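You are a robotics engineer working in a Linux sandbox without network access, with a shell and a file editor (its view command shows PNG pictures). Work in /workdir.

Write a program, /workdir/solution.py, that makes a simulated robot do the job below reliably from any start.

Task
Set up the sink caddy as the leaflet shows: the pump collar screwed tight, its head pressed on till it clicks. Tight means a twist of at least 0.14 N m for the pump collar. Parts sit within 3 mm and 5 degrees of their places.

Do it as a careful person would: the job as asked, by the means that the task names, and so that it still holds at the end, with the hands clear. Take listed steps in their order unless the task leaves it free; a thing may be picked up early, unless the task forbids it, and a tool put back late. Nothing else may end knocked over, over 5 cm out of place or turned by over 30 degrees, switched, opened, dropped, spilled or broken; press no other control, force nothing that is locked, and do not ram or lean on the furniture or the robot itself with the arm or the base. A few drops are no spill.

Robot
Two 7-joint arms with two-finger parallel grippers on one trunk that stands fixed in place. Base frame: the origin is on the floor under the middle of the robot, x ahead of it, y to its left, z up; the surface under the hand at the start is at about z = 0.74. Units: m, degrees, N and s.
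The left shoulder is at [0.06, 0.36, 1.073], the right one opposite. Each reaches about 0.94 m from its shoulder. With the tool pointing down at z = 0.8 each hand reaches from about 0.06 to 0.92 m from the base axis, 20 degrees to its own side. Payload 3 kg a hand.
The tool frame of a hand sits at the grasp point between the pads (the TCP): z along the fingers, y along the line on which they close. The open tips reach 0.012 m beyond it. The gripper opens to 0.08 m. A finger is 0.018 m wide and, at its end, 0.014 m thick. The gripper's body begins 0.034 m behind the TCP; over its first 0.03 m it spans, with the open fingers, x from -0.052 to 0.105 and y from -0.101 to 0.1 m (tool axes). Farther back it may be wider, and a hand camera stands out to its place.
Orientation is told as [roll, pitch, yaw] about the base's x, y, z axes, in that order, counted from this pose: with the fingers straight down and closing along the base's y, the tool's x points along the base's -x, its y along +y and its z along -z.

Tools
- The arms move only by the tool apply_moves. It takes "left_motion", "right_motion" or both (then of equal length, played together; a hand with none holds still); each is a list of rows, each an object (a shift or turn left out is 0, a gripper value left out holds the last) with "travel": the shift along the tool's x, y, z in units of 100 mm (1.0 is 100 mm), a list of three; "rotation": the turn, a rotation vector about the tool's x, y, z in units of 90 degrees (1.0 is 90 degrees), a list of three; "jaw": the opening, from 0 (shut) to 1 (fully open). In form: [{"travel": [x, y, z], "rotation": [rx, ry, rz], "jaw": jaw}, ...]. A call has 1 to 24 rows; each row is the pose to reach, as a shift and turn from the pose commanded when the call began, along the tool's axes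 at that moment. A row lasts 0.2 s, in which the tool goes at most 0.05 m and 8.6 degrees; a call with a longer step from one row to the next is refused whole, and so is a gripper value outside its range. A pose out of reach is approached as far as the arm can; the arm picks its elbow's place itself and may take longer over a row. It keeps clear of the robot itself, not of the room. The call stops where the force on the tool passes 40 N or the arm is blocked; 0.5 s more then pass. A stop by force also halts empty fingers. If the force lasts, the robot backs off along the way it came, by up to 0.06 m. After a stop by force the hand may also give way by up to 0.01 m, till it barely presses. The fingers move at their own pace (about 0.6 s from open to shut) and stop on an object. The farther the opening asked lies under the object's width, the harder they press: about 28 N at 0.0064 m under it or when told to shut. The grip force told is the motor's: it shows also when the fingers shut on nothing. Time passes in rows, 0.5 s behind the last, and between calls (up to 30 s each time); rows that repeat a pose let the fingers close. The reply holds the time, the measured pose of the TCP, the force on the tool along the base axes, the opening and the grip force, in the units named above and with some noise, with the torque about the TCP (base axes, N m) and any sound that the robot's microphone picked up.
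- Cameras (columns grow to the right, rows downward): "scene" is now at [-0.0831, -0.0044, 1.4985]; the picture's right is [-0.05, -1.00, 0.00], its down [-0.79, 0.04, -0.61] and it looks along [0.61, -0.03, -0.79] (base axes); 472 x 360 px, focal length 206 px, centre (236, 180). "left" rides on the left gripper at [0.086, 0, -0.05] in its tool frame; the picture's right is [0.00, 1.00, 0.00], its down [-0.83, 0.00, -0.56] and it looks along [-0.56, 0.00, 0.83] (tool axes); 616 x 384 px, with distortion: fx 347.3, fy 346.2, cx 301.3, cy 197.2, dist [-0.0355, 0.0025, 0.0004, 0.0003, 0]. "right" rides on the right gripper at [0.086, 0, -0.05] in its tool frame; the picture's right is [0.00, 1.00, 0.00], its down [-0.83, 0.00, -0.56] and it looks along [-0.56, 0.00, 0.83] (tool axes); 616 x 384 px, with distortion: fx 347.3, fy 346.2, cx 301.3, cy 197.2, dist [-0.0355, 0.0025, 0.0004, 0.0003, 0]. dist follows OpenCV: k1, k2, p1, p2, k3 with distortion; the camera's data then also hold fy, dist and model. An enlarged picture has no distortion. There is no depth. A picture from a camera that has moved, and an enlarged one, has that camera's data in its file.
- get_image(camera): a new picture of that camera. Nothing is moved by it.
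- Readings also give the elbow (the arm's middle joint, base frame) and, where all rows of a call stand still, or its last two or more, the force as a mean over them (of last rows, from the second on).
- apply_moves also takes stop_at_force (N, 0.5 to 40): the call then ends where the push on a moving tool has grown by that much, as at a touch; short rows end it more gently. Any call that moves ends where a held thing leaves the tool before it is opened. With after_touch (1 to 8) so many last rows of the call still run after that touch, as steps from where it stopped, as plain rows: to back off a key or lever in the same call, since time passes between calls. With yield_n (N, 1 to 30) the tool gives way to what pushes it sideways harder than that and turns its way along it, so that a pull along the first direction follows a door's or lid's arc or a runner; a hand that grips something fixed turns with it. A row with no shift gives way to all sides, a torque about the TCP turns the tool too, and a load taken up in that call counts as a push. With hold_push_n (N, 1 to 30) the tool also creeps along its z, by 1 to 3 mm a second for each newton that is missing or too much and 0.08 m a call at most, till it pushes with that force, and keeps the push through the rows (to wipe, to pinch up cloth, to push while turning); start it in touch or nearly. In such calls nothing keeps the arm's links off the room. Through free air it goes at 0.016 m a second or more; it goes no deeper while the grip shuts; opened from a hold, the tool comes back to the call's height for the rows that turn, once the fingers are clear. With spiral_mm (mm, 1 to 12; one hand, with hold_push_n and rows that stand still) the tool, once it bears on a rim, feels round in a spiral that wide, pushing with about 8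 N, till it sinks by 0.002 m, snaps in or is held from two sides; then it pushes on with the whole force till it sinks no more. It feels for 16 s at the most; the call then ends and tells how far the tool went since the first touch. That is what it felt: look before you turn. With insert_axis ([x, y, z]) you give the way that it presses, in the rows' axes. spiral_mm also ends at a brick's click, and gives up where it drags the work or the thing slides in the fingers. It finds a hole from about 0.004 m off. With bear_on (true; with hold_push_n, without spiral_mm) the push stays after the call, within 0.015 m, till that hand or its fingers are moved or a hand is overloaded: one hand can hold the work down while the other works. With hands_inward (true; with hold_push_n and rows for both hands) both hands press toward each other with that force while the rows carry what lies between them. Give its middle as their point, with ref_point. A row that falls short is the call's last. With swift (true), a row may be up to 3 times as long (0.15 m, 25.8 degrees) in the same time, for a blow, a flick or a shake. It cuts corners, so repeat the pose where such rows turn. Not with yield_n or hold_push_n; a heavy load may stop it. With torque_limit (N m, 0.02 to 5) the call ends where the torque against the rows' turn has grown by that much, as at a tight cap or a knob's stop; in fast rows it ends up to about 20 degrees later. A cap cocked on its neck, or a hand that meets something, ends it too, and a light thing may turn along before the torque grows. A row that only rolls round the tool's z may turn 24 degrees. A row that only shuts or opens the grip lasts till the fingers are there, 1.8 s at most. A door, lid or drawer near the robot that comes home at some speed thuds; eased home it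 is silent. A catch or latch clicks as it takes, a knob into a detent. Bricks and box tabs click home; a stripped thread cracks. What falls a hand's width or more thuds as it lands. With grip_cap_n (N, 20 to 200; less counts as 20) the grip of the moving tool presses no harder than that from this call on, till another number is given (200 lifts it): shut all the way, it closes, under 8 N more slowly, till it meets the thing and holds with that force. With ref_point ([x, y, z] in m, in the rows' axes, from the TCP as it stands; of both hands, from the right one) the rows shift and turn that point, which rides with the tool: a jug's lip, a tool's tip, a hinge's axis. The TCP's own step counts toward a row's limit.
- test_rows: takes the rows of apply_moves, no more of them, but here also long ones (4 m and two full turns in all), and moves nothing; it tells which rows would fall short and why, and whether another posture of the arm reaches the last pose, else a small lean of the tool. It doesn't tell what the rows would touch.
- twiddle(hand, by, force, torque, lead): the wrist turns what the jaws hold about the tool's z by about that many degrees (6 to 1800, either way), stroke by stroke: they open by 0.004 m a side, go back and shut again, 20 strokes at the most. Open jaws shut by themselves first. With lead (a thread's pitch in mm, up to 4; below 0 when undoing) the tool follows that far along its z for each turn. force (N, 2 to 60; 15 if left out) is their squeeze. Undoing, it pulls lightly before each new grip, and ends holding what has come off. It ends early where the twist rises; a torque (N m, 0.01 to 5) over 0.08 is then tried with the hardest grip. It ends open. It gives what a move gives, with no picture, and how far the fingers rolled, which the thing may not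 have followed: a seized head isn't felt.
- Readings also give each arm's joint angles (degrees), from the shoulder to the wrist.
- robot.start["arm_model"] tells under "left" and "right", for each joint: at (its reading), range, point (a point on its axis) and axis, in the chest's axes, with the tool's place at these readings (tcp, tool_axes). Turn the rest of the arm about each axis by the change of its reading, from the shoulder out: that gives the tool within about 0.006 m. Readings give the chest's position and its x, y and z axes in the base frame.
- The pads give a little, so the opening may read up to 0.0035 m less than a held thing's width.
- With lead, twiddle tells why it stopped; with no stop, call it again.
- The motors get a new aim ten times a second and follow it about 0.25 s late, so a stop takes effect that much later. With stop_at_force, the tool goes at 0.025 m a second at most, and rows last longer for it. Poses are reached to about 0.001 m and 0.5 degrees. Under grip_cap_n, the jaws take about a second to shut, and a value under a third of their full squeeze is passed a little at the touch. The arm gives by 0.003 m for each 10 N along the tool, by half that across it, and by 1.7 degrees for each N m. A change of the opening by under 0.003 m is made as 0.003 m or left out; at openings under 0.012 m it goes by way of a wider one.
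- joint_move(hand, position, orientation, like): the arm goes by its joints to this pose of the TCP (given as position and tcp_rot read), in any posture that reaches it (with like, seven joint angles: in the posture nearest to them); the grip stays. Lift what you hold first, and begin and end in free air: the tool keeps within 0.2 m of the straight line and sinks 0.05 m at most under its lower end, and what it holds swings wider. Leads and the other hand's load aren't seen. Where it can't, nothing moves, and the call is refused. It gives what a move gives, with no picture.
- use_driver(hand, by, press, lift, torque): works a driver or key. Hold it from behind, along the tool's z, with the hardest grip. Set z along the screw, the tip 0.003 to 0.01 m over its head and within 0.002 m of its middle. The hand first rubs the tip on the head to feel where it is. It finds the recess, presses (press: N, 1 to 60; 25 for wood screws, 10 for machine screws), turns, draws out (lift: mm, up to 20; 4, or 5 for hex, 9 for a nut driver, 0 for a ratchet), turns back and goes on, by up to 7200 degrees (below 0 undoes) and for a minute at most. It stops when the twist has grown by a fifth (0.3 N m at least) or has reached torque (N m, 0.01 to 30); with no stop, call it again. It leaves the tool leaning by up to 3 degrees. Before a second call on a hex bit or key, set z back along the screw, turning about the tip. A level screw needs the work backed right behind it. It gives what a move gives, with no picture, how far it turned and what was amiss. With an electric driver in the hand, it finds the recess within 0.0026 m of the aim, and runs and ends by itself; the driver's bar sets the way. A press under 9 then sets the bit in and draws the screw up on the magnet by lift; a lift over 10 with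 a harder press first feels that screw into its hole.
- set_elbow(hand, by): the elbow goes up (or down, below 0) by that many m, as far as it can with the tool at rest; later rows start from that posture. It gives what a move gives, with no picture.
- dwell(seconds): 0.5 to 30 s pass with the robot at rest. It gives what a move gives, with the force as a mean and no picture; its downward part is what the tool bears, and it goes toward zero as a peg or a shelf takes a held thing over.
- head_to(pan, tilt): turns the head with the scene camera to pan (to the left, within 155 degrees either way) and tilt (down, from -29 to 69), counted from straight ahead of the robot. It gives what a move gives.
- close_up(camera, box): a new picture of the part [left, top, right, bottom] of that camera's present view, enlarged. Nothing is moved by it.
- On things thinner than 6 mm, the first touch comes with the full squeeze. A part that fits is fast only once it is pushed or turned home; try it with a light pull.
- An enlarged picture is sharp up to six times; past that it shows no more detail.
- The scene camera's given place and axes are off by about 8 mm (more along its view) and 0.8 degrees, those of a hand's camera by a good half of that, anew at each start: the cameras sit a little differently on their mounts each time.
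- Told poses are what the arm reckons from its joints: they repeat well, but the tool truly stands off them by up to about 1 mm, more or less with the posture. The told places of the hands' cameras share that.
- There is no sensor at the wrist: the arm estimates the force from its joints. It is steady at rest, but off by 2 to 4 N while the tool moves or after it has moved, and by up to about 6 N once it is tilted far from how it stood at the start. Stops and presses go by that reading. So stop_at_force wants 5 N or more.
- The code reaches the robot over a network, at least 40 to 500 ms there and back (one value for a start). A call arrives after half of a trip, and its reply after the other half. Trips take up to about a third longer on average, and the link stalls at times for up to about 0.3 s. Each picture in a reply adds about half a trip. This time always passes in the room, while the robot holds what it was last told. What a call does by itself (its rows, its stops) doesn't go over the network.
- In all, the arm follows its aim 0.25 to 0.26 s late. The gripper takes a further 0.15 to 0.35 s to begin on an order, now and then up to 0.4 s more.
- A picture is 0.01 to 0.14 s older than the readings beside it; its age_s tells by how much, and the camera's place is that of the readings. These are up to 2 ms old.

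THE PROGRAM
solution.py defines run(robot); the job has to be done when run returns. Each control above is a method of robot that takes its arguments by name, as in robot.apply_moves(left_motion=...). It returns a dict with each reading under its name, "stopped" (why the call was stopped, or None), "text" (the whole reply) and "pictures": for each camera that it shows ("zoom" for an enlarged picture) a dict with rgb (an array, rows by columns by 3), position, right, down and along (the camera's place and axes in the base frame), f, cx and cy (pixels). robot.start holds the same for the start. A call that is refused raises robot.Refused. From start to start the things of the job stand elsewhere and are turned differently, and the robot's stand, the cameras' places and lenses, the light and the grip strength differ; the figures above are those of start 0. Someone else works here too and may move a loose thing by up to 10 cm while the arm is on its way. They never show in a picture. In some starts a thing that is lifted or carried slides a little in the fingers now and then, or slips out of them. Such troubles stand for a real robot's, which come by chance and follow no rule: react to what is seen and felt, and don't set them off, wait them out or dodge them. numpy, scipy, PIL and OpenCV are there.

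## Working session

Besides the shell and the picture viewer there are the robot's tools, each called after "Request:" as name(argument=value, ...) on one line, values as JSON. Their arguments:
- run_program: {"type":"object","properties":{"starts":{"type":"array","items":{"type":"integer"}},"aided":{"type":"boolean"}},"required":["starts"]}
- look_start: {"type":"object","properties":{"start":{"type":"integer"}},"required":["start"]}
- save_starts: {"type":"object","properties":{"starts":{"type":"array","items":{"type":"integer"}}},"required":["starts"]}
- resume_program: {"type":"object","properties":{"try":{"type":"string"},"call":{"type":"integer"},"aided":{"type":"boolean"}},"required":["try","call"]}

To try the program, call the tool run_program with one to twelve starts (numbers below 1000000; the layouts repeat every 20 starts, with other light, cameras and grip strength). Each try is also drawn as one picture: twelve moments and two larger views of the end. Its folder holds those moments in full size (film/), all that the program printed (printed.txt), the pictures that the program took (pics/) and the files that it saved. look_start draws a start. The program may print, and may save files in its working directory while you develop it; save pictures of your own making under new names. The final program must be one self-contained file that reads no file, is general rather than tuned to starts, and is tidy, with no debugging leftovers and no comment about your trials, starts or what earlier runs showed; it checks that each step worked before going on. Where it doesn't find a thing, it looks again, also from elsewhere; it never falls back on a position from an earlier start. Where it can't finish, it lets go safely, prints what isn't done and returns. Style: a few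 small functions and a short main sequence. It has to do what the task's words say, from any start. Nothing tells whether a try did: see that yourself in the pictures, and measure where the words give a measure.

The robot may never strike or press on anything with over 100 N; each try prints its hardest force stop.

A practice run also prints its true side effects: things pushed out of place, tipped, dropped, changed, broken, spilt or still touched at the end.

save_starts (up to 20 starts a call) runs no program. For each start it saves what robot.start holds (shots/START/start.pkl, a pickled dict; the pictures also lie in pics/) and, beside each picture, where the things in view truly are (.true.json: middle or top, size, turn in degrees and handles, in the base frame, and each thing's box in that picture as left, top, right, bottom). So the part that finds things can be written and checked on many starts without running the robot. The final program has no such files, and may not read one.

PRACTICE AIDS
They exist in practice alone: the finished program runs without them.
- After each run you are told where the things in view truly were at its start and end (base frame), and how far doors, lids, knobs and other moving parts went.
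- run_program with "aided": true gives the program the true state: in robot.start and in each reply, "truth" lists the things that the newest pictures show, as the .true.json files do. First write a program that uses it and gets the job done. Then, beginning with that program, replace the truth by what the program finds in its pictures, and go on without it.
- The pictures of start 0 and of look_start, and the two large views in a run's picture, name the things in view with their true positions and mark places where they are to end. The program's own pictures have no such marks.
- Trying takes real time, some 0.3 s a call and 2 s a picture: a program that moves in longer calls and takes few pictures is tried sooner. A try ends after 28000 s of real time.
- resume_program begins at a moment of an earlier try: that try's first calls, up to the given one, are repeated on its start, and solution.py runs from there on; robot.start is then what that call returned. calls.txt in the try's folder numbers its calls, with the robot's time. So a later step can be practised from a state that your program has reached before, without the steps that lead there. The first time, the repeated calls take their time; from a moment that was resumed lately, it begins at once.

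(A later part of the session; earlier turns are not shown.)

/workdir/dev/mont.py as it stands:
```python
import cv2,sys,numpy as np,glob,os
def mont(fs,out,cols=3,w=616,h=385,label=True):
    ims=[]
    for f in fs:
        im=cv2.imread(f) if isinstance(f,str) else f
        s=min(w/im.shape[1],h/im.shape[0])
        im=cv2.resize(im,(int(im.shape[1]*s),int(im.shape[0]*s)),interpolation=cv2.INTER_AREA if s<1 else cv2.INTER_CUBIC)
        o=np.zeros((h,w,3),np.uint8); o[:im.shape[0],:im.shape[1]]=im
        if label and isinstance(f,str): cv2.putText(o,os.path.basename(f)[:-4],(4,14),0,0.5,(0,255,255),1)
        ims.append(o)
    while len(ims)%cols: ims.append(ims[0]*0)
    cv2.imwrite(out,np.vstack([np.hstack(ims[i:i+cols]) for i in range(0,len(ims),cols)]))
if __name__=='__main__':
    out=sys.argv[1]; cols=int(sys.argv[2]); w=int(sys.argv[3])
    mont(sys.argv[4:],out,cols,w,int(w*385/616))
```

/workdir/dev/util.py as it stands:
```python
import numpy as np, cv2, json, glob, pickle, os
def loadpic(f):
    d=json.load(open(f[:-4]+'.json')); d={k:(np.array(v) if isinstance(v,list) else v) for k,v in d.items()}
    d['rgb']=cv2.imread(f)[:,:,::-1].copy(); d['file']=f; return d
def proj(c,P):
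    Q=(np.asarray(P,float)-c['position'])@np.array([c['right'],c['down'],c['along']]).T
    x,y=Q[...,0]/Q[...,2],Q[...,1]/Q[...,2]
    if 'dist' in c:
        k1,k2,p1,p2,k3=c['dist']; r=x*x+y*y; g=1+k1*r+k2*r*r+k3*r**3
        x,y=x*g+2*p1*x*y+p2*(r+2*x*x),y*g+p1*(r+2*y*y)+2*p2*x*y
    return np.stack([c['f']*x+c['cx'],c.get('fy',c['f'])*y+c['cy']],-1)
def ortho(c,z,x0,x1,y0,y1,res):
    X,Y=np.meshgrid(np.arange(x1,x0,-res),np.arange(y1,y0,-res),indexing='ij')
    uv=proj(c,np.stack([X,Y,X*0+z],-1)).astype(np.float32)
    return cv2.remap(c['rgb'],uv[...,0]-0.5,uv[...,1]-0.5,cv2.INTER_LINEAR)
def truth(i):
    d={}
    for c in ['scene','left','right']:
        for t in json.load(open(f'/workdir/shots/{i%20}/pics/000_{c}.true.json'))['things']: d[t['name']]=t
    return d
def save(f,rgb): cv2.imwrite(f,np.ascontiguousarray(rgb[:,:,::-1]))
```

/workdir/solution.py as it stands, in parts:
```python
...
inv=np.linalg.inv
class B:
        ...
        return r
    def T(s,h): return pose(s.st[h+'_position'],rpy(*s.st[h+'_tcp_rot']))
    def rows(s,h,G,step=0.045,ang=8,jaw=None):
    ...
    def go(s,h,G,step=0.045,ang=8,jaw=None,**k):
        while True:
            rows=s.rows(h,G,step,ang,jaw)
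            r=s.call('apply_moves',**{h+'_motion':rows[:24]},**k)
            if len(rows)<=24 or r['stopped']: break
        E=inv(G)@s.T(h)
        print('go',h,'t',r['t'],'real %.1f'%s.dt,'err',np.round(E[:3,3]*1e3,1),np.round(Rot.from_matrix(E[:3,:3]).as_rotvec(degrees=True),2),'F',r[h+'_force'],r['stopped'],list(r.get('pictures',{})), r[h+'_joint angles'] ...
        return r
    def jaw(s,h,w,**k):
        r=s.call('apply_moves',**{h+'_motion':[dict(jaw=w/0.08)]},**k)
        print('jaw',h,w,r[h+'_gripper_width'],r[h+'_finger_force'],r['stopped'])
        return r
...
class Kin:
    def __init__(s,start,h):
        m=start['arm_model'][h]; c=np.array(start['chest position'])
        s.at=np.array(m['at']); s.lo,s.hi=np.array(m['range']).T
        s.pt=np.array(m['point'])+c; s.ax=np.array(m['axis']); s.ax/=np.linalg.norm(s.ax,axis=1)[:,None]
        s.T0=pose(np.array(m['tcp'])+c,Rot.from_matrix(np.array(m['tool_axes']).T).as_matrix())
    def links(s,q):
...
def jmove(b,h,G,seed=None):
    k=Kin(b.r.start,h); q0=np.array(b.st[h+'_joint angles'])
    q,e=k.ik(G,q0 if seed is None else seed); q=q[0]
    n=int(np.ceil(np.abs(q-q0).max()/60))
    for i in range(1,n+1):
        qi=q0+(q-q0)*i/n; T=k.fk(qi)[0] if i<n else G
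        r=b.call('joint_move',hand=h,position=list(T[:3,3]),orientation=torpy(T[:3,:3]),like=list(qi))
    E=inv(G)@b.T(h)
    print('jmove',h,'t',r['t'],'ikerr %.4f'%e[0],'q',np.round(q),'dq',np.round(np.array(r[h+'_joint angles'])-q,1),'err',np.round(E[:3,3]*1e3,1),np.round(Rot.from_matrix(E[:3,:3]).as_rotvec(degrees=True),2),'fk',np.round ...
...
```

View /workdir/dev/m.png

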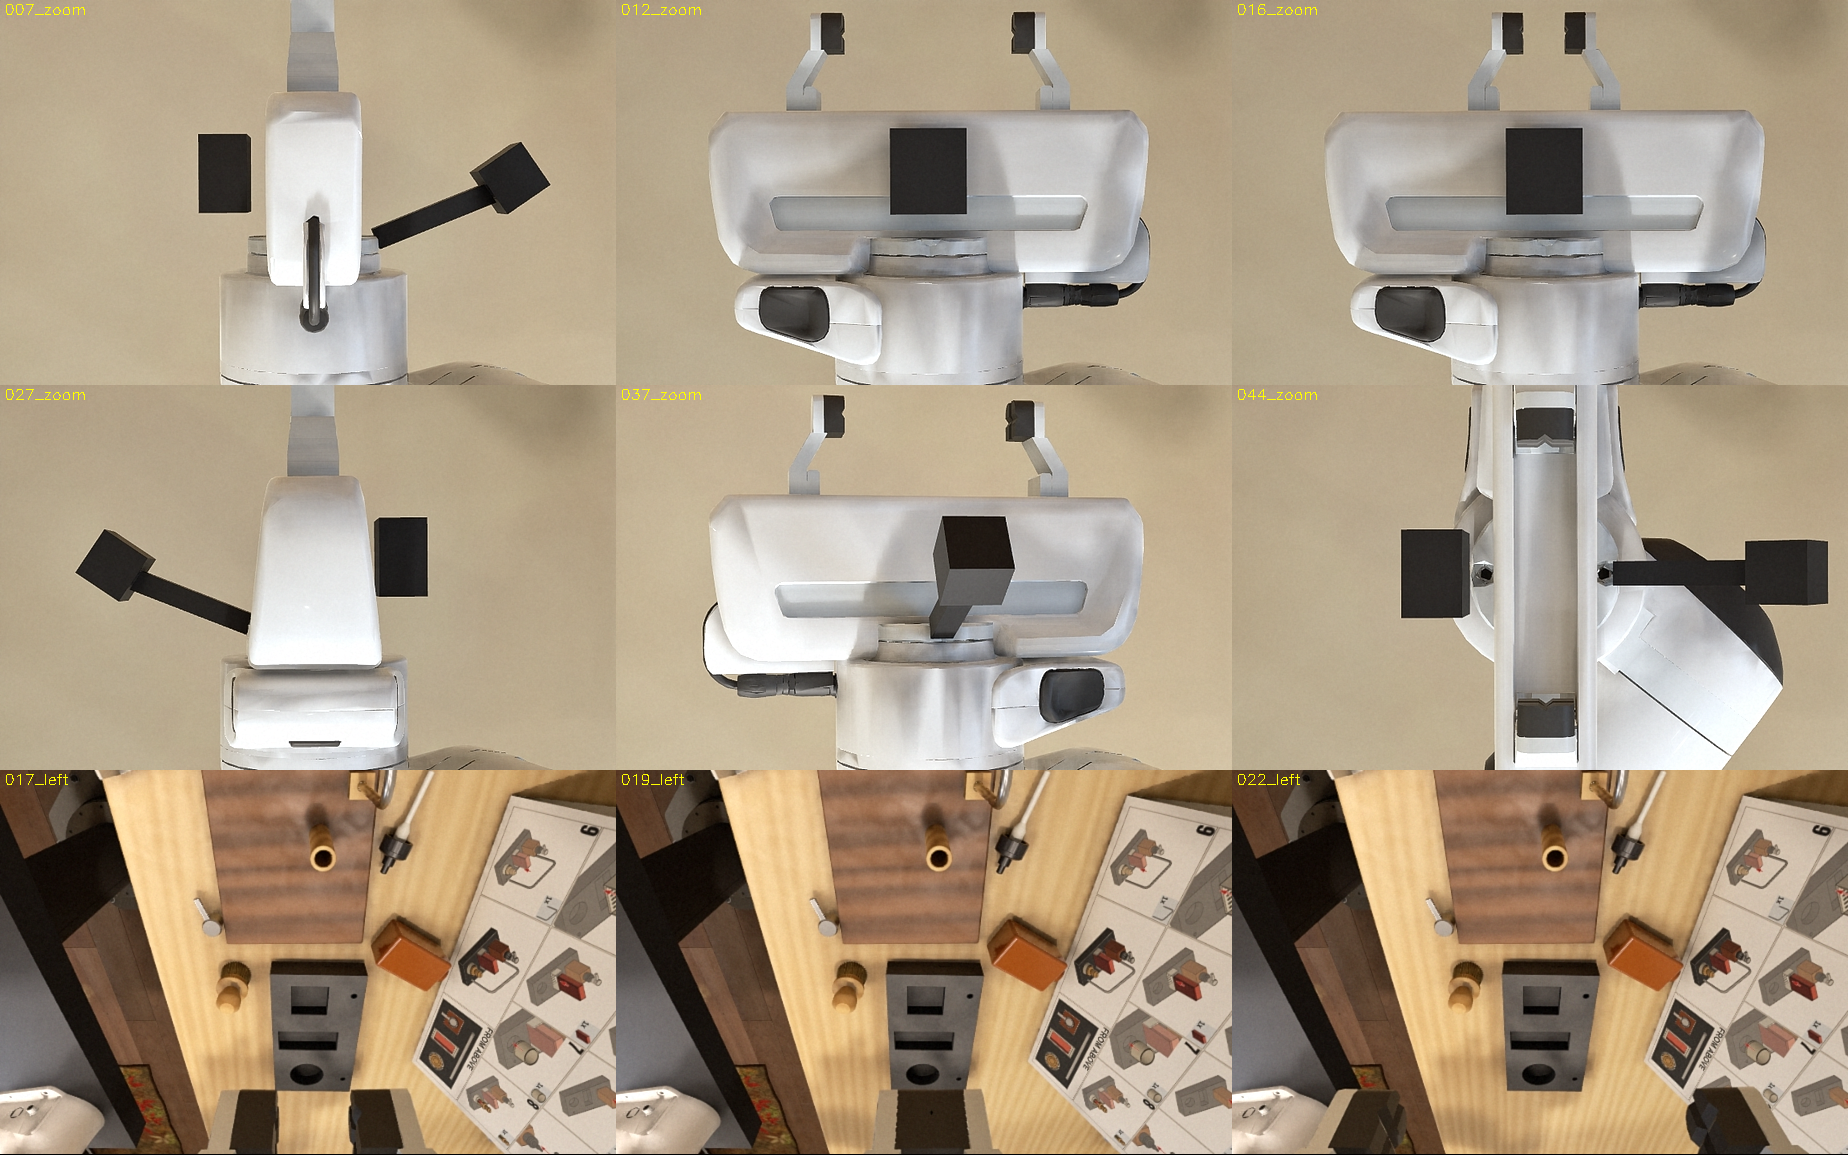

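```bash
mkdir -p /workdir/src; cd /workdir/src; cat > a_geometry.py <<'EOF'
"""Set up the sink caddy as its leaflet shows.

Every thing is a small solid model.  The models are found in the pictures by colour and outline, and the same models
serve to plan grasps and paths that touch nothing else.  Lengths are in metres (model sizes in mm), angles in degrees.
"""
import cv2
import numpy as np
from numpy.linalg import inv, norm
from scipy.spatial.transform import Rotation

X, Y, Z = np.eye(3)
TABLE_Z = 0.74
RANDOM = np.random.default_rng(0)


class Trouble(Exception):
    """A step did not work."""


# ------------------------------------------------------------------ poses (4 x 4 matrices, or stacks of them)

def pose(place=(0, 0, 0), turn=(0, 0, 0)):
    """The pose with this place and this rotation vector."""
    place, turn = np.broadcast_arrays(np.array(place, float), np.array(turn, float))
    T = np.tile(np.eye(4), place.shape[:-1] + (1, 1))
    T[..., :3, :3] = Rotation.from_rotvec(np.radians(turn).reshape(-1, 3)).as_matrix().reshape(place.shape + (3,))
    T[..., :3, 3] = place
    return T


def turned(axis, angles):
    return pose(turn=np.multiply.outer(angles, axis))


def frame(place, z, y):
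    """The pose at this place whose z axis is z and whose y axis is as near to y as can be."""
    z = unit(z)
    x = unit(np.cross(y, z))
    T = pose(np.asarray(place) + 0 * x)
    T[..., :3, :3] = np.stack(np.broadcast_arrays(x, np.cross(z, x), z), -1)
    return T


def unit(v):
    return v / np.maximum(norm(v, axis=-1, keepdims=True), 1e-12)


def turn_of(T):
    R = T[..., :3, :3]
    return Rotation.from_matrix(R.reshape(-1, 3, 3)).as_rotvec(degrees=True).reshape(R.shape[:-1])


def carry(T, points):
    return points @ np.swapaxes(T[..., :3, :3], -1, -2) + T[..., None, :3, 3]


def every(*stacks):
    """All products of one pose from each stack."""
    out = np.eye(4)[None]
    for stack in stacks:
        out = (out[:, None] @ np.reshape(stack, (1, -1, 4, 4))).reshape(-1, 4, 4)
    return out


def between(A, B, shares):
    """Poses on the straight way from A to B."""
    step = inv(A) @ B
    return A @ pose(np.outer(shares, step[:3, 3]), np.outer(shares, turn_of(step)))


def gap(A, B):
    """Distance and angle between two poses."""
    step = inv(A) @ B
    return norm(step[..., :3, 3], axis=-1), norm(turn_of(step), axis=-1)


def lean(T):
    return np.degrees(np.arccos(np.clip(T[..., 2, 2], -1, 1)))


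# ------------------------------------------------------------------ solid models

def box(low, high, colour=None, bevel=0.0, at=np.eye(4)):
    low, high = np.array([low, high]) / 1000
    return dict(T=at @ pose((low + high) / 2), half=(high - low) / 2, slope=0.0, round=False,
                bevel=bevel / 1000, colour=colour)


def rod(a, b, radius, colour=None, bevel=0.0, end_radius=None):
    """A cylinder or cone from a to b; a bare number stands for that height on the z axis."""
    a, b = [np.array(p if np.ndim(p) else (0, 0, p)) / 1000 for p in (a, b)]
    ra, rb, length = radius / 1000, (end_radius or radius) / 1000, norm(b - a)
    return dict(T=frame((a + b) / 2, b - a, (0.3, 0.8, 0.5)), half=np.array([ra + rb, ra + rb, length]) / 2,
                slope=(rb - ra) / length, round=True, bevel=bevel / 1000, colour=colour)


class Shape:
    """Boxes and rods joined, less the cuts."""

    def __init__(self, solids, cuts=()):
        self.pieces, self.solids = list(solids) + list(cuts), len(solids)
        T, half, self.slope, self.round, self.bevel = [
            np.array([p[key] for p in self.pieces], np.float32) for key in ("T", "half", "slope", "round", "bevel")]
        self.into, self.core = inv(T)[:, :3].transpose(1, 0, 2), (half - self.bevel[:, None]).T
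        corners = carry(T, half[:, None] * (np.indices((2, 2, 2)).reshape(3, -1).T * 2 - 1))[:self.solids]
        self.low, self.high = corners.min((0, 1)), corners.max((0, 1))
        self.middle, self.radius = (self.low + self.high) / 2, norm(self.high - self.low) / 2
        self.memo = {}

    def piece_distances(self, points):
        local = self.into[..., :3] @ points.reshape(-1, 3).T.astype(np.float32) + self.into[..., 3:]
        q = np.abs(local) - self.core[..., None]
        k = self.round > 0
        q[0, k] = np.hypot(local[0, k], local[1, k]) - self.core[0, k, None] - self.slope[k, None] * local[2, k]
        q[1, k] = -1
        return np.sqrt((np.maximum(q, 0) ** 2).sum(0)) + np.minimum(q.max(0), 0) - self.bevel[:, None]

    def distance(self, points):
        """Signed distance of points from the surface."""
        d = self.piece_distances(points)
        return np.maximum(d[:self.solids].min(0), -d[self.solids:].min(0, initial=1)).reshape(points.shape[:-1])

    def normals(self, points):
        return unit(np.stack([self.distance(points + e) - self.distance(points - e) for e in np.eye(3) * 2e-4], -1))

    def surface(self, step):
        """Points all over the surface, about a step apart."""
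        if step not in self.memo:
            axes = [np.linspace(a - 0.6 * step, b + 0.6 * step, int((b - a) / step) + 3) for a, b in zip(self.low, self.high)]
            points = np.stack(np.meshgrid(*axes), -1).reshape(-1, 3)
            points = points[np.abs(self.distance(points) - 0.45 * step) < 0.6 * step]
            for _ in range(2):
                points = points - self.normals(points) * self.distance(points)[:, None]
            self.memo[step] = points.astype(np.float32)
        return self.memo[step]

    def skeleton(self):
        """Points, tangents and radii of the lines round which the outline can run."""
        if "skeleton" not in self.memo:
            step, lines = max(0.0015, self.radius / 50), []
            for piece in self.pieces:
                T, bevel = piece["T"], piece["bevel"]
                for points, tangents, radii in piece_lines(piece["half"] - bevel, piece["slope"], piece["round"], step):
                    lines.append(np.c_[carry(T, points), (tangents + 0 * points) @ T[:3, :3].T, radii + bevel + 0 * points[:, 0]])
            self.memo["skeleton"] = np.vstack(lines)
        lines = self.memo["skeleton"]
        return lines[:, :3], lines[:, 3:6], lines[:, 6:]

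    def blocks(self, points, eye, depth=2e-4):
        """Whether the shape stands between each point and the eye."""
        rays = unit(eye - points)
        middle = ((self.middle - points) * rays).sum(1)
        first = np.maximum(middle - self.radius, 0.001)
        last = np.minimum(middle + self.radius, norm(eye - points, axis=1))
        near = (last > first) & (norm(points + middle[:, None] * rays - self.middle, axis=1) < self.radius)
        along = first[near, None] + (last - first)[near, None] * np.linspace(0, 1, 28) ** 2
        hit = np.zeros(len(points), bool)
        hit[near] = self.distance(points[near, None] + along[..., None] * rays[near, None]).min(1, initial=1) < -depth
        return hit

    def outline(self, eye):
        """Points and tangents of the edges and the silhouette that are seen from the eye."""
        points, tangents, radii = self.skeleton()
        out, thick = unit(np.cross(tangents, eye - points)) * radii, radii[:, 0] > 0
        points, tangents = np.r_[points + out, (points - out)[thick]], np.r_[tangents, tangents[thick]]
        keep = (np.abs(self.distance(points)) < 2e-4) & (norm(np.cross(tangents, unit(eye - points)), axis=1) > 0.3)
        points, tangents = points[keep], tangents[keep]
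        keep = ~self.blocks(points, eye)
        return points[keep], tangents[keep]


def piece_lines(core, slope, is_round, step):
    """The edges of a box, or the rims and the axis of a rod, as (points, tangents, radii)."""
    def span(half):
        count = int(2 * half / step)
        return (np.arange(count) + 0.5) / max(count, 1) * 2 * half - half

    if is_round:
        yield np.outer(span(core[2]), Z), Z, core[0] + slope * span(core[2])
        for z in (-core[2], core[2]):
            radius = core[0] + slope * z
            angles = np.linspace(0, 2 * np.pi, int(2 * np.pi * radius / step) + 6, endpoint=False)
            spokes = np.c_[np.cos(angles), np.sin(angles), 0 * angles]
            yield spokes * radius + z * Z, np.cross(Z, spokes), 0.0
    else:
        for axis in range(3):
            for signs in ((0, 1, 1), (0, 1, -1), (0, -1, 1), (0, -1, -1)):
                yield np.outer(span(core[axis]), np.eye(3)[axis]) + core * np.roll(signs, axis), np.eye(3)[axis], 0.0

EOF
cat > b_models.py <<'EOF'

PALM = Shape([box((-20, -102, -70), (20, 102, -34), bevel=3), box((-26, -103, -125), (26, 103, -60), bevel=5),
              box((-53, -17, -80), (-20, 17, -43)), box((71, -14, -81), (109, 14, -46), bevel=8),
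              rod((25, 0, -93), (85, 0, -68), 8), rod(-150, -100, 45), box((-40, -89, -150), (40, 89, -107), bevel=10)])
FINGER = Shape([box((-9, 0, -8), (9, 14.5, 12)), box((-10, 5, -22), (10, 21, -8)), box((-11, 10, -36), (11, 26, -20))])
SHAPES = {}

EOF
cat > d_arms.py <<'EOF'

# ------------------------------------------------------------------ the arms

DOWN = turned(Y, 180)
CAMERA = frame((0.086, 0, -0.05), (-0.5616, 0, 0.8274), (-0.8274, 0, -0.5616))


def hand_points(width, step=0.008):
    finger = FINGER.surface(step / 2) + Y * width / 2
    return np.r_[PALM.surface(step), finger, finger * (1, -1, 1)].astype(np.float32)


class Arm:
    """Kinematics, bulk and plain moves of one arm."""

    def __init__(self, link, side):
        model, chest = link.now["arm_model"][side], np.array(link.now["chest position"])
        self.link, self.side, self.zero = link, side, np.array(model["at"])
        self.low, self.high = np.array(model["range"]).T + [[6], [-6]]
        self.high[5] = 130
        self.pivots, self.axes = np.array(model["point"]) + chest, unit(np.array(model["axis"]))
        self.tool = frame(model["tcp"] + chest, model["tool_axes"][2], model["tool_axes"][1])
        self.balls = self.bulk()
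        self.mount = np.eye(4)      # how the camera truly sits, from its told place
        self.load = None            # name of what the hand holds, and its pose in the tool's frame

    def bulk(self):
        """Balls that cover the links: the link's number, the middle and the radius."""
        (shoulder, _, upper, elbow, wrist, _, flange), axes = self.pivots, self.axes
        back = axes[4] * np.sign(axes[4] @ (elbow - wrist))
        balls = [(2, shoulder + s * (upper - shoulder), 0.072) for s in (0.35, 0.6, 0.85)]
        balls += [(2, elbow + s * axes[3], 0.066) for s in (-0.05, 0, 0.05)]
        balls += [(4, wrist + s * back, 0.064) for s in (0.36, 0.3, 0.24, 0.18, 0.12)]
        balls += [(4, wrist + s * back + side * axes[5], 0.056) for s in (0, 0.07) for side in (-0.07, 0, 0.07)]
        balls += [(5, flange - s * self.tool[:3, 2], 0.057) for s in (0.06, 0.1, 0.14)]
        return [np.array(column) for column in zip(*balls)]

    joints = property(lambda self: np.array(self.link.now[self.side + "_joint angles"]))
    width = property(lambda self: self.link.now[self.side + "_gripper_width"])
    force = property(lambda self: np.array(self.link.now[self.side + "_force"]))

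    @property
    def pose(self):
        T = pose(self.link.now[self.side + "_position"])
        T[:3, :3] = Rotation.from_euler("xyz", self.link.now[self.side + "_tcp_rot"], degrees=True).as_matrix()
        return T @ DOWN

    def links(self, joints):
        steps = pose(self.pivots, (np.atleast_2d(joints) - self.zero)[..., None] * self.axes) @ pose(-self.pivots)
        for k in range(1, 7):
            steps[:, k] = steps[:, k - 1] @ steps[:, k]
        return steps

    def tool_at(self, joints):
        return self.links(joints)[:, 6] @ self.tool

    def balls_at(self, joints):
        link, middles, radii = self.balls
        return carry(self.links(joints)[:, link], middles[:, None])[:, :, 0], radii

    def solve(self, goals, joints, rounds=30):
        """Postures near the given ones that bring the tool to the goals, and whether they do."""
        joints = np.array(np.broadcast_to(joints, goals.shape[:-2] + (7,)), float).reshape(-1, 7)
        for _ in range(rounds):
            links = self.links(joints)
            tool = links[:, 6] @ self.tool
            axes = (links[..., :3, :3] @ self.axes[..., None])[..., 0]
            levers = tool[:, None, :3, 3] - carry(links, self.pivots[:, None])[:, :, 0]
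            J = np.concatenate([np.cross(axes, levers), 0.3 * axes], 2)
            error = np.c_[goals[..., :3, 3] - tool[:, :3, 3], 0.3 * np.radians(turn_of(goals @ inv(tool)))]
            if np.abs(error).max() < 1e-4:
                break
            step = np.degrees(J @ np.linalg.solve(J.swapaxes(1, 2) @ J + 2e-4 * np.eye(6), error[..., None]))[..., 0]
            joints = np.clip(joints + step / np.maximum(1, np.abs(step).max(1, keepdims=True) / 25), self.low, self.high)
        return joints, norm(error, axis=1) < 1e-3

    def move(self, goal, speed=0.15, **options):
        """Go straight to the goal; tells why the arm was stopped, or None."""
        distance, angle = gap(self.pose, goal)
        count = int(max(distance / speed / 0.2, angle / 7)) + 1
        steps = between(np.eye(4), inv(self.pose) @ goal, np.arange(1, count + 1) / count)[:24]
        rows = [dict(travel=list(10 * T[:3, 3]), rotation=list(turn_of(T) / 90)) for T in steps]
        stopped = self.rows(rows, **options)
        return stopped if stopped or count <= 24 else self.move(goal, speed, **options)

    def rows(self, rows, **options):
        return self.link.call("apply_moves", **{self.side + "_motion": rows}, **options)["stopped"]

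    def grip(self, width):
        self.rows([dict(jaw=float(np.clip(width / 0.08, 0, 1)))])

    def swing(self, joints, goal=None):
        """Go by the joints to this posture, in stretches short enough for the robot to accept."""
        start = self.joints
        tools = self.tool_at(np.linspace(start, joints, 9))
        chord = np.linspace(tools[0, :3, 3], tools[-1, :3, 3], 9)
        if norm(tools[:, :3, 3] - chord, axis=1).max() > 0.08 or tools[:, 2, 3].min() < chord[:, 2].min() - 0.03:
            self.swing((start + joints) / 2)
            return self.swing(joints, goal)
        goal = tools[-1] if goal is None else goal
        angles = Rotation.from_matrix((goal @ DOWN)[:3, :3]).as_euler("xyz", degrees=True)
        stopped = self.link.call("joint_move", hand=self.side, position=list(goal[:3, 3]), orientation=list(angles),
                                 like=list(joints))["stopped"]
        if stopped:
            raise Trouble(f"the {self.side} arm was stopped: {stopped}")


class Link:
    """The robot with its newest readings."""

    def __init__(self, robot):
        self.robot, self.now = robot, dict(robot.start)

    def call(self, name, **arguments):
        try:
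            reply = getattr(self.robot, name)(**arguments)
        except self.robot.Refused as why:
            raise Trouble(f"{name} was refused: {why}")
        self.now.update(reply)
        return reply


# ------------------------------------------------------------------ the room and paths through it

class World:
    """What stands where."""
    FAR = 0.06

    def __init__(self, robot):
        self.link = Link(robot)
        self.arms = [Arm(self.link, side) for side in ("left", "right")]
        self.poses = {"mast": np.eye(4)}
        self.wall = 0.54

    def other(self, arm):
        return self.arms[arm is self.arms[0]]

    def distance(self, points, skip=(), far=FAR):
        """How far points are from the table, the side wall and the things that stand about; at most far."""
        flat = points.reshape(-1, 3)
        out = np.minimum(np.minimum(flat[:, 2] - TABLE_Z, self.wall - flat[:, 1]), far)
        low, high = flat.min(0) - far, flat.max(0) + far
        for name, T in self.poses.items():
            shape = SHAPES[name]
            middle, half = carry(T, shape.middle)[0], np.abs(T[:3, :3]) @ (shape.high - shape.low) / 2
            if name not in skip and (middle + half > low).all() and (middle - half < high).all():
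                near = np.flatnonzero(np.abs(flat[:, 2] - middle[2]) < half[2] + far)
                near = near[(np.abs(flat[near, :2] - middle[:2]) < half[:2] + far).all(1)]
                out[near] = np.minimum(out[near], shape.distance(carry(inv(T), flat[near])))
        return out.reshape(points.shape[:-1])

    def room_for_arm(self, arm, joints):
        """Clearance of the arm's links from the room, and of the links and the hand from the other arm."""
        middles, radii = arm.balls_at(joints)
        room = (self.distance(middles, far=0.12) - radii).min(1)
        (mine, my_radii), (theirs, their_radii) = with_hand(arm, joints), with_hand(self.other(arm), self.other(arm).joints)
        apart = norm(mine[:, :, None] - theirs[0], axis=-1) - my_radii[:, None] - their_radii
        return np.minimum(room, apart.min((1, 2)))

    def room_for(self, arm, joints):
        """Clearance of the whole arm with what it holds."""
        points = hand_points(arm.width, 0.016)
        if arm.load:
            points = np.r_[points, carry(arm.load[1], SHAPES[arm.load[0]].surface(0.008))]
        return np.minimum(self.room_for_arm(arm, joints), self.distance(carry(arm.tool_at(joints), points)).min(1))

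    def free_way(self, arm, a, b, margin=0.02):
        """Whether the arm can swing from a to b; close to its ends the way may be as tight as they are."""
        count = int(np.abs(b - a).max() / 2.5) + 3
        room = self.room_for(arm, np.linspace(a, b, count))
        from_a = np.linspace(0, np.abs(b - a).max(), count) * 0.0004
        return (room >= np.minimum(margin, np.minimum(room[0] + from_a, room[-1] + from_a[::-1]) - 0.002)).all()

    def route(self, arm, goal):
        """Postures by which the arm can swing to the goal posture, or None."""
        start = arm.joints
        if self.free_way(arm, start, goal):
            return [goal]
        lifted = [arm.solve(pose(np.outer((0.06, 0.12, 0.2), (-0.2, 0, 1))) @ arm.tool_at(q), q)[0] for q in (start, goal)]
        vias = (start + goal) / 2 + RANDOM.normal(size=(60, 7)) * np.linspace(5, 35, 60)[:, None]
        vias = np.clip(np.r_[lifted[0], lifted[1], vias], arm.low, arm.high)
        vias = vias[self.room_for(arm, vias) > 0.03]
        firsts = [start] + [q for q in lifted[0] if self.free_way(arm, start, q)][-1:]
        lasts = [goal] + [q for q in lifted[1] if self.free_way(arm, q, goal)][-1:]
        if self.free_way(arm, firsts[-1], lasts[-1]):
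            return firsts[1:] + lasts[::-1]
        for via in vias[:25]:
            first = next((k for k, q in enumerate(firsts) if self.free_way(arm, q, via)), None)
            last = None if first is None else next((k for k, q in enumerate(lasts) if self.free_way(arm, via, q)), None)
            if last is not None:
                return firsts[1:first + 1] + [via] + lasts[last::-1]
        return None

    def postures(self, arm, goals):
        """For each goal the best posture that reaches it clear of the room, and its cost (inf if there is none)."""
        goals = goals.reshape(-1, 4, 4)
        inward = 1 if arm.side == "left" else 0
        seeds = np.array([arm.joints] + [(a, 10, b, 110, c, 60, d) for a, b, c in ((0, 0, 0), (30, -20, 50), (-20, 30, -50))
                                         for d in (-130, 30)])
        goals = np.repeat(goals, len(seeds), 0)
        joints, reached = arm.solve(goals, np.tile(seeds, (len(goals) // len(seeds), 1)))
        room = np.full(len(goals), -1.0)
        if reached.any():
            room[reached] = self.room_for_arm(arm, joints[reached])
        slack = np.minimum(joints - arm.low, arm.high - joints)
        cost = (np.maximum(0, 20 - slack) ** 2).sum(1) / 400 + np.maximum(0, 45 - joints[:, 3]) / 20 \
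            + np.maximum(0, 0.045 - room) * 40 + np.abs(joints[:, [0, 2, 4]]).sum(1) / 300 + norm(joints - arm.joints, axis=1) / 600
        cost = np.where(room > 0.012, cost, np.inf).reshape(-1, len(seeds))
        return joints.reshape(-1, len(seeds), 7)[np.arange(len(cost)), cost.argmin(1)], cost.min(1)

    def go(self, arm, goals, costs=0.0):
        """Swing to the cheapest of the goals to which there is a way, and tell which that is."""
        goals = goals.reshape(-1, 4, 4)
        joints, cost = self.postures(arm, goals)
        cost = cost + costs
        for k in np.argsort(cost)[:min(6, np.isfinite(cost).sum())]:
            if self.follow(arm, joints[k], goals[k]):
                return k
        raise Trouble(f"no way for the {arm.side} arm")

    def follow(self, arm, joints, goal=None):
        route = self.route(arm, joints)
        for q in route or ():
            arm.swing(q, goal if q is route[-1] else None)
        return bool(route)


def with_hand(arm, joints):
    """The arm's balls and a few more that cover its hand."""
    middles, radii = arm.balls_at(joints)
    hand = carry(arm.tool_at(joints), np.array([(0, -0.06, -0.075), (0, 0.06, -0.075), (0, 0, -0.01), (0.08, 0, -0.065)]))
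    return np.concatenate([middles, hand], 1), np.r_[radii, 0.068, 0.068, 0.06, 0.035]

EOF
cat >> b_models.py <<'EOF'
SHAPES["mast"] = Shape([rod((-120, 0, 700), (-120, 0, 1450), 45), rod((-110, 0, 1400), (-110, 0, 1600), 100)])
SHAPES["unknown"] = Shape([box((250, -800, 740), (1200, 700, 900)), box((700, -400, 740), (1200, 300, 1010))])
EOF
cat > ../dev/collect1.py <<'EOF'

import pickle, time
def run(robot):
    w=World(robot); L,R=w.arms; w.poses['unknown']=np.eye(4)
    truth={t['name']:t for t in robot.start['truth']}
    log=[]
    def snap(cam,tag,box=None):
        r=w.link.call('close_up',camera=cam,box=box) if box else w.link.call('get_image',camera=cam)
        p=dict(r['pictures']['zoom' if box else cam]); p['tag']=tag; p['cam']=cam
        if cam!='scene': p['tool']=w.arms[cam=='right'].pose
        p['rgb']=cv2.imencode('.png',p['rgb'])[1]
        for t in r.get('truth',[]): truth[t['name']]=t
        log.append(p); return p
    def zoom(cam,p,point,rad,tag):
        q=np.array([p['right'],p['down'],p['along']])@(np.array(point)-p['position'])
        u,v=p['f']*q[0]/q[2]+p['cx'],p['f']*q[1]/q[2]+p['cy']; s=max(32,p['f']*rad/q[2])
        if q[2]>0 and s<u<616-s and s*.7<v<330-s*.5:
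            snap(cam,tag,[max(0,int(u-s*1.6)),max(0,int(v-s)),min(616,int(u+s*1.6)),min(384,int(v+s))])
    def view(arm,eye,at,rolls):
        d=np.array(at)-eye
        goals=frame(eye,d,-X if abs(unit(d)[2])>0.5 else Z)@turned(Z,np.array(rolls,float))@inv(CAMERA)
        t=time.time(); k=w.go(arm,goals); print(arm.side,eye,rolls[k],np.round(arm.joints),round(time.time()-t,1))
        return snap(arm.side,'wide')
    c=np.array(truth['sink caddy']['centre'])
    def parts(arm,p):
        for n,t in list(truth.items()):
            if n not in('caddy leaflet','caddy parts board'): zoom(arm.side,p,t['centre'],max(t['size'])*0.55+0.008,n)
    view(R,np.array([0.4,-0.45,1.2]),[0.55,-0.3,0.74],[180,90,-90])
    for eye,at,rolls in [([0.55,0.3,1.2],[0.58,0.3,0.74],[0,180]),([0.55,0.02,1.2],[0.58,0.02,0.74],[0,180]),([0.32,0.18,1.1],[0.58,0.18,0.74],[0,180])]:
        parts(L,view(L,np.array(eye),at,rolls))
    for off,rolls in [([-0.05,0.2,0.33],[90,-90]),([-0.15,0.1,0.3],[0,180]),([0,0.05,0.38],[0])]:
        try: zoom('left',view(L,c+off,c,rolls),c,0.11,'sink caddy')
        except Trouble as e: print(e)
    view(L,np.array([0.35,0.33,1.25]),[0.6,0.3,0.74],[180])
    for off,rolls in [([-0.15,-0.1,0.3],[180]),([0,-0.2,0.3],[90,-90]),([0,0.05,0.38],[0])]:
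        try: zoom('right',view(R,c+off,c,rolls),c,0.11,'sink caddy')
        except Trouble as e: print(e)
    view(R,np.array([0.35,-0.45,1.25]),[0.6,-0.4,0.74],[180])
    w.link.call('head_to',pan=5,tilt=45); p=snap('scene','wide')
    snap('scene','mid',[236-90,180-68,236+90,180+68])
    pickle.dump(dict(pics=log,truth=truth),open('data.pkl','wb'))
EOF
cd ..; cat src/a_geometry.py src/b_models.py src/d_arms.py dev/collect1.py > solution.py
cat > dev/fake.py <<'EOF'
import pickle, numpy as np
class Fake:
    class Refused(Exception): pass
    def __init__(s,i): s.start=pickle.load(open(f'/workdir/shots/{i}/start.pkl','rb'))
EOF
cd dev; python3 -c "
import sys,time; sys.path.insert(0,'..')
from solution import *
from fake import Fake
w=World(Fake(0)); L,R=w.arms; w.poses['unknown']=np.eye(4)
print(len(hand_points(0.08)),len(hand_points(0.08,0.016)))
print(L.tool_at(L.joints)[0].round(3),L.pose.round(3), w.room_for(L,L.joints), w.room_for(R,R.joints))
t=time.time(); g=frame([0.55,0.3,1.2],-Z,-X)@turned(Z,np.array([0,90,180,270.]))@inv(CAMERA)
q,c=w.postures(L,g); print(q.round(),c,time.time()-t); print(w.route(L,q[0]),time.time()-t)
"
```

```text
2924 942
[[-1.000e+00  1.000e-03 -0.000e+00  5.330e-01]
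 [ 1.000e-03  1.000e+00  1.000e-03  1.720e-01]
 [ 0.000e+00  1.000e-03 -1.000e+00  1.014e+00]
 [ 0.000e+00  0.000e+00  0.000e+00  1.000e+00]] [[-1.     0.     0.     0.533]
 [ 0.     1.     0.     0.172]
 [-0.     0.    -1.     1.014]
 [ 0.     0.     0.     1.   ]] [0.048] [0.048]
[[  -0.  -33.    9.  157.    0.   21. -171.]
 [  -1.   -9.   -8.  125.   34.   73.   68.]
 [   1.   20.    5.   84.    2.  110.    6.]
 [  10.   -2.   14.  117.  -31.   82.  -58.]] [0.57714515        inf 0.16194229 0.33305826] 0.013516902923583984
[array([-4.32518617e-01, -3.28894834e+01,  9.15668966e+00,  1.57205557e+02,
        1.12337834e-01,  2.14998593e+01, -1.71310089e+02])] 0.027246952056884766
```

```bash
cd /workdir; sed -i "s/print(arm.side,eye,rolls\[k\],np.round(arm.joints),round(time.time()-t,1))/pass/" dev/collect1.py; cat src/a_geometry.py src/b_models.py src/d_arms.py dev/collect1.py > solution.py; df -h /workdir | tail -1
```

```text
/dev/vda        252G  1.5G   80G   2% /
```

Request:
run_program(starts=[10,0,13], aided=true)

```text
start 10: the program ran to its end; ended at 61 s after 57 calls; force stops 0; side effects: none; picture: runs/008_start10/film.png
truly, at the start (base frame, m): sink caddy middle [0.564, -0.109, 0.757], turned -92.0 degrees; cloth rail middle [0.605, 0.33, 0.822], turned 0.0 degrees; drip grid middle [0.393, 0.281, 0.761], turned -74.0 degrees; pink scourer middle [0.505, 0.345, 0.797], turned -90.0 degrees; brush cup middle [0.517, 0.413, 0.771], turned -138.0 degrees; palm brush middle [0.45, -0.005, 0.778], turned 5.0 degrees; amber bottle middle [0.69, 0.037, 0.766], turned -31.0 degrees; pump collar middle [0.657, 0.2, 0.756], turned 71.0 degrees; pump head middle [0.427, 0.094, 0.751], turned -161.0 degrees; caddy parts board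 middle [0.535, 0.25, 0.789], turned -90.0 degrees; caddy leaflet middle [0.846, 0.011, 0.873], turned -95.0 degrees
truly, at the end (base frame, m): sink caddy middle [0.564, -0.109, 0.757], turned -92.0 degrees; cloth rail middle [0.605, 0.33, 0.822], turned 0.0 degrees; drip grid middle [0.393, 0.281, 0.761], turned -74.0 degrees; pink scourer middle [0.505, 0.345, 0.797], turned -90.0 degrees; brush cup middle [0.517, 0.413, 0.771], turned -138.0 degrees; palm brush middle [0.45, -0.005, 0.778], turned 5.0 degrees; amber bottle middle [0.69, 0.037, 0.766], turned -31.0 degrees; pump collar middle [0.657, 0.2, 0.756], turned 71.0 degrees; pump head middle [0.427, 0.094, 0.751], turned -161.0 degrees

start 0: the program ran to its end; ended at 40 s after 57 calls; force stops 0; side effects: none; picture: runs/008_start0/film.png
truly, at the start (base frame, m): sink caddy middle [0.568, -0.198, 0.757], turned -83.0 degrees; cloth rail middle [0.605, 0.23, 0.822], turned 0.0 degrees; drip grid middle [0.387, 0.215, 0.761], turned -160.0 degrees; pink scourer middle [0.505, 0.245, 0.797], turned -90.0 degrees; brush cup middle [0.418, 0.068, 0.759], turned 46.0 degrees; palm brush middle [0.654, 0.26, 0.778], turned -122.0 degrees; amber bottle middle [0.515, 0.048, 0.801], turned 81.0 degrees; pump collar middle [0.705, 0.049, 0.756], turned 158.0 degrees; pump head middle [0.46, -0.072, 0.752], turned -1.0 degrees; caddy parts board middle [0.535, 0.15, 0.789], turned -90.0 degrees; caddy leaflet middle [0.842, -0.09, 0.873], turned -83.0 degrees
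truly, at the end (base frame, m): sink caddy middle [0.568, -0.198, 0.757], turned -83.0 degrees; cloth rail middle [0.605, 0.23, 0.822], turned 0.0 degrees; drip grid middle [0.387, 0.215, 0.761], turned -160.0 degrees; pink scourer middle [0.505, 0.245, 0.797], turned -90.0 degrees; brush cup middle [0.418, 0.068, 0.759], turned 46.0 degrees; palm brush middle [0.654, 0.26, 0.778], turned -122.0 degrees; amber bottle middle [0.515, 0.048, 0.801], turned 81.0 degrees; pump collar middle [0.705, 0.049, 0.756], turned 158.0 degrees; pump head middle [0.46, -0.072, 0.752], turned -1.0 degrees

start 13: the program ran to its end; ended at 57 s after 57 calls; force stops 0; side effects: none; picture: runs/008_start13/film.png
truly, at the start (base frame, m): sink caddy middle [0.633, -0.174, 0.757], turned -89.0 degrees; cloth rail middle [0.655, 0.28, 0.822], turned 0.0 degrees; drip grid middle [0.574, 0.168, 0.773], turned -86.0 degrees; pink scourer middle [0.555, 0.295, 0.797], turned -90.0 degrees; brush cup middle [0.588, 0.446, 0.759], turned 64.0 degrees; palm brush middle [0.452, 0.093, 0.778], turned 170.0 degrees; amber bottle middle [0.399, 0.2, 0.765], turned 74.0 degrees; pump collar middle [0.479, -0.085, 0.756], turned -11.0 degrees; pump head middle [0.468, 0.27, 0.751], turned -23.0 degrees; caddy parts board middle [0.585, 0.2, 0.789], turned -90.0 degrees; caddy leaflet middle [0.889, -0.008, 0.873], turned -94.0 degrees
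truly, at the end (base frame, m): sink caddy middle [0.633, -0.174, 0.757], turned -89.0 degrees; cloth rail middle [0.655, 0.28, 0.822], turned 0.0 degrees; drip grid middle [0.574, 0.168, 0.773], turned -86.0 degrees; pink scourer middle [0.555, 0.295, 0.797], turned -90.0 degrees; brush cup middle [0.588, 0.446, 0.759], turned 64.0 degrees; palm brush middle [0.452, 0.093, 0.778], turned 170.0 degrees; amber bottle middle [0.399, 0.2, 0.765], turned 74.0 degrees; pump collar middle [0.479, -0.085, 0.756], turned -11.0 degrees; pump head middle [0.468, 0.27, 0.751], turned -23.0 degrees
```

```bash
cd /workdir; du -sh runs/*
```

```text
828K	runs/002_start1
4.6M	runs/003_start0
8.5M	runs/004_start0
5.0M	runs/005_start0
6.6M	runs/006_start0
6.3M	runs/006_start14
6.3M	runs/006_start9
9.6M	runs/007_start10
30M	runs/008_start0
32M	runs/008_start10
31M	runs/008_start13
```

```bash
cd /workdir/dev; cat >> util.py <<'EOF'
def loaddata(d):
    D=pickle.load(open(d+'/data.pkl','rb'))
    for p in D['pics']: p['rgb']=cv2.imdecode(p['rgb'],1)
    return D
EOF
python3 -c "
from util import *; from mont import mont
D=loaddata('../runs/008_start10')
print([(i,p['cam'],p['tag']) for i,p in enumerate(D['pics'])])
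mont([p['rgb'][:,:,::-1] for p in D['pics'] if p['tag'] in('wide','mid')][:12],'m.png',3)
mont([p['rgb'][:,:,::-1] for n in ['amber bottle','pump collar','pump head','drip grid','brush cup','palm brush','pink scourer','cloth rail'] for p in D['pics'] if p['tag']==n],'m2.png',4,480,300)
"
```

```text
[(0, 'right', 'wide'), (1, 'left', 'wide'), (2, 'left', 'cloth rail'), (3, 'left', 'drip grid'), (4, 'left', 'pink scourer'), (5, 'left', 'brush cup'), (6, 'left', 'palm brush'), (7, 'left', 'amber bottle'), (8, 'left', 'pump collar'), (9, 'left', 'pump head'), (10, 'left', 'wide'), (11, 'left', 'sink caddy'), (12, 'left', 'drip grid'), (13, 'left', 'palm brush'), (14, 'left', 'amber bottle'), (15, 'left', 'pump collar'), (16, 'left', 'pump head'), (17, 'left', 'wide'), (18, 'left', 'cloth rail'), (19, 'left', 'drip grid'), (20, 'left', 'pink scourer'), (21, 'left', 'brush cup'), (22, 'left', 'palm brush'), (23, 'left', 'amber bottle'), (24, 'left', 'pump collar'), (25, 'left', 'pump head'), (26, 'left', 'wide'), (27, 'left', 'sink caddy'), (28, 'left', 'wide'), (29, 'left', 'sink caddy'), (30, 'left', 'wide'), (31, 'left', 'sink caddy'), (32, 'left', 'wide'), (33, 'right', 'wide'), (34, 'right', 'sink caddy'), (35, 'right', 'wide'), (36, 'right', 'sink caddy'), (37, 'right', 'wide'), (38, 'right', 'sink caddy'), (39, 'right', 'wide'), (40, 'scene', 'wide'), (41, 'scene', 'mid')]
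```

View /workdir/dev/m.png

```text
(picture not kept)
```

View /workdir/dev/m2.png

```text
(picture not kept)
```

```bash
cd /workdir; ls . src dev runs
```

```text
.:
dev
pics
runs
shots
solution.py
src
start0

dev:
all_scene.png
basic.py
collect1.py
fake.py
kin.py
leaf.png
m.png
m2.png
mont.py
parts.png
t1.py
util.py

runs:
002_start1
003_start0
004_start0
005_start0
006_start0
006_start14
006_start9
007_start10
008_start0
008_start10
008_start13

src:
a_geometry.py
b_models.py
d_arms.py
```

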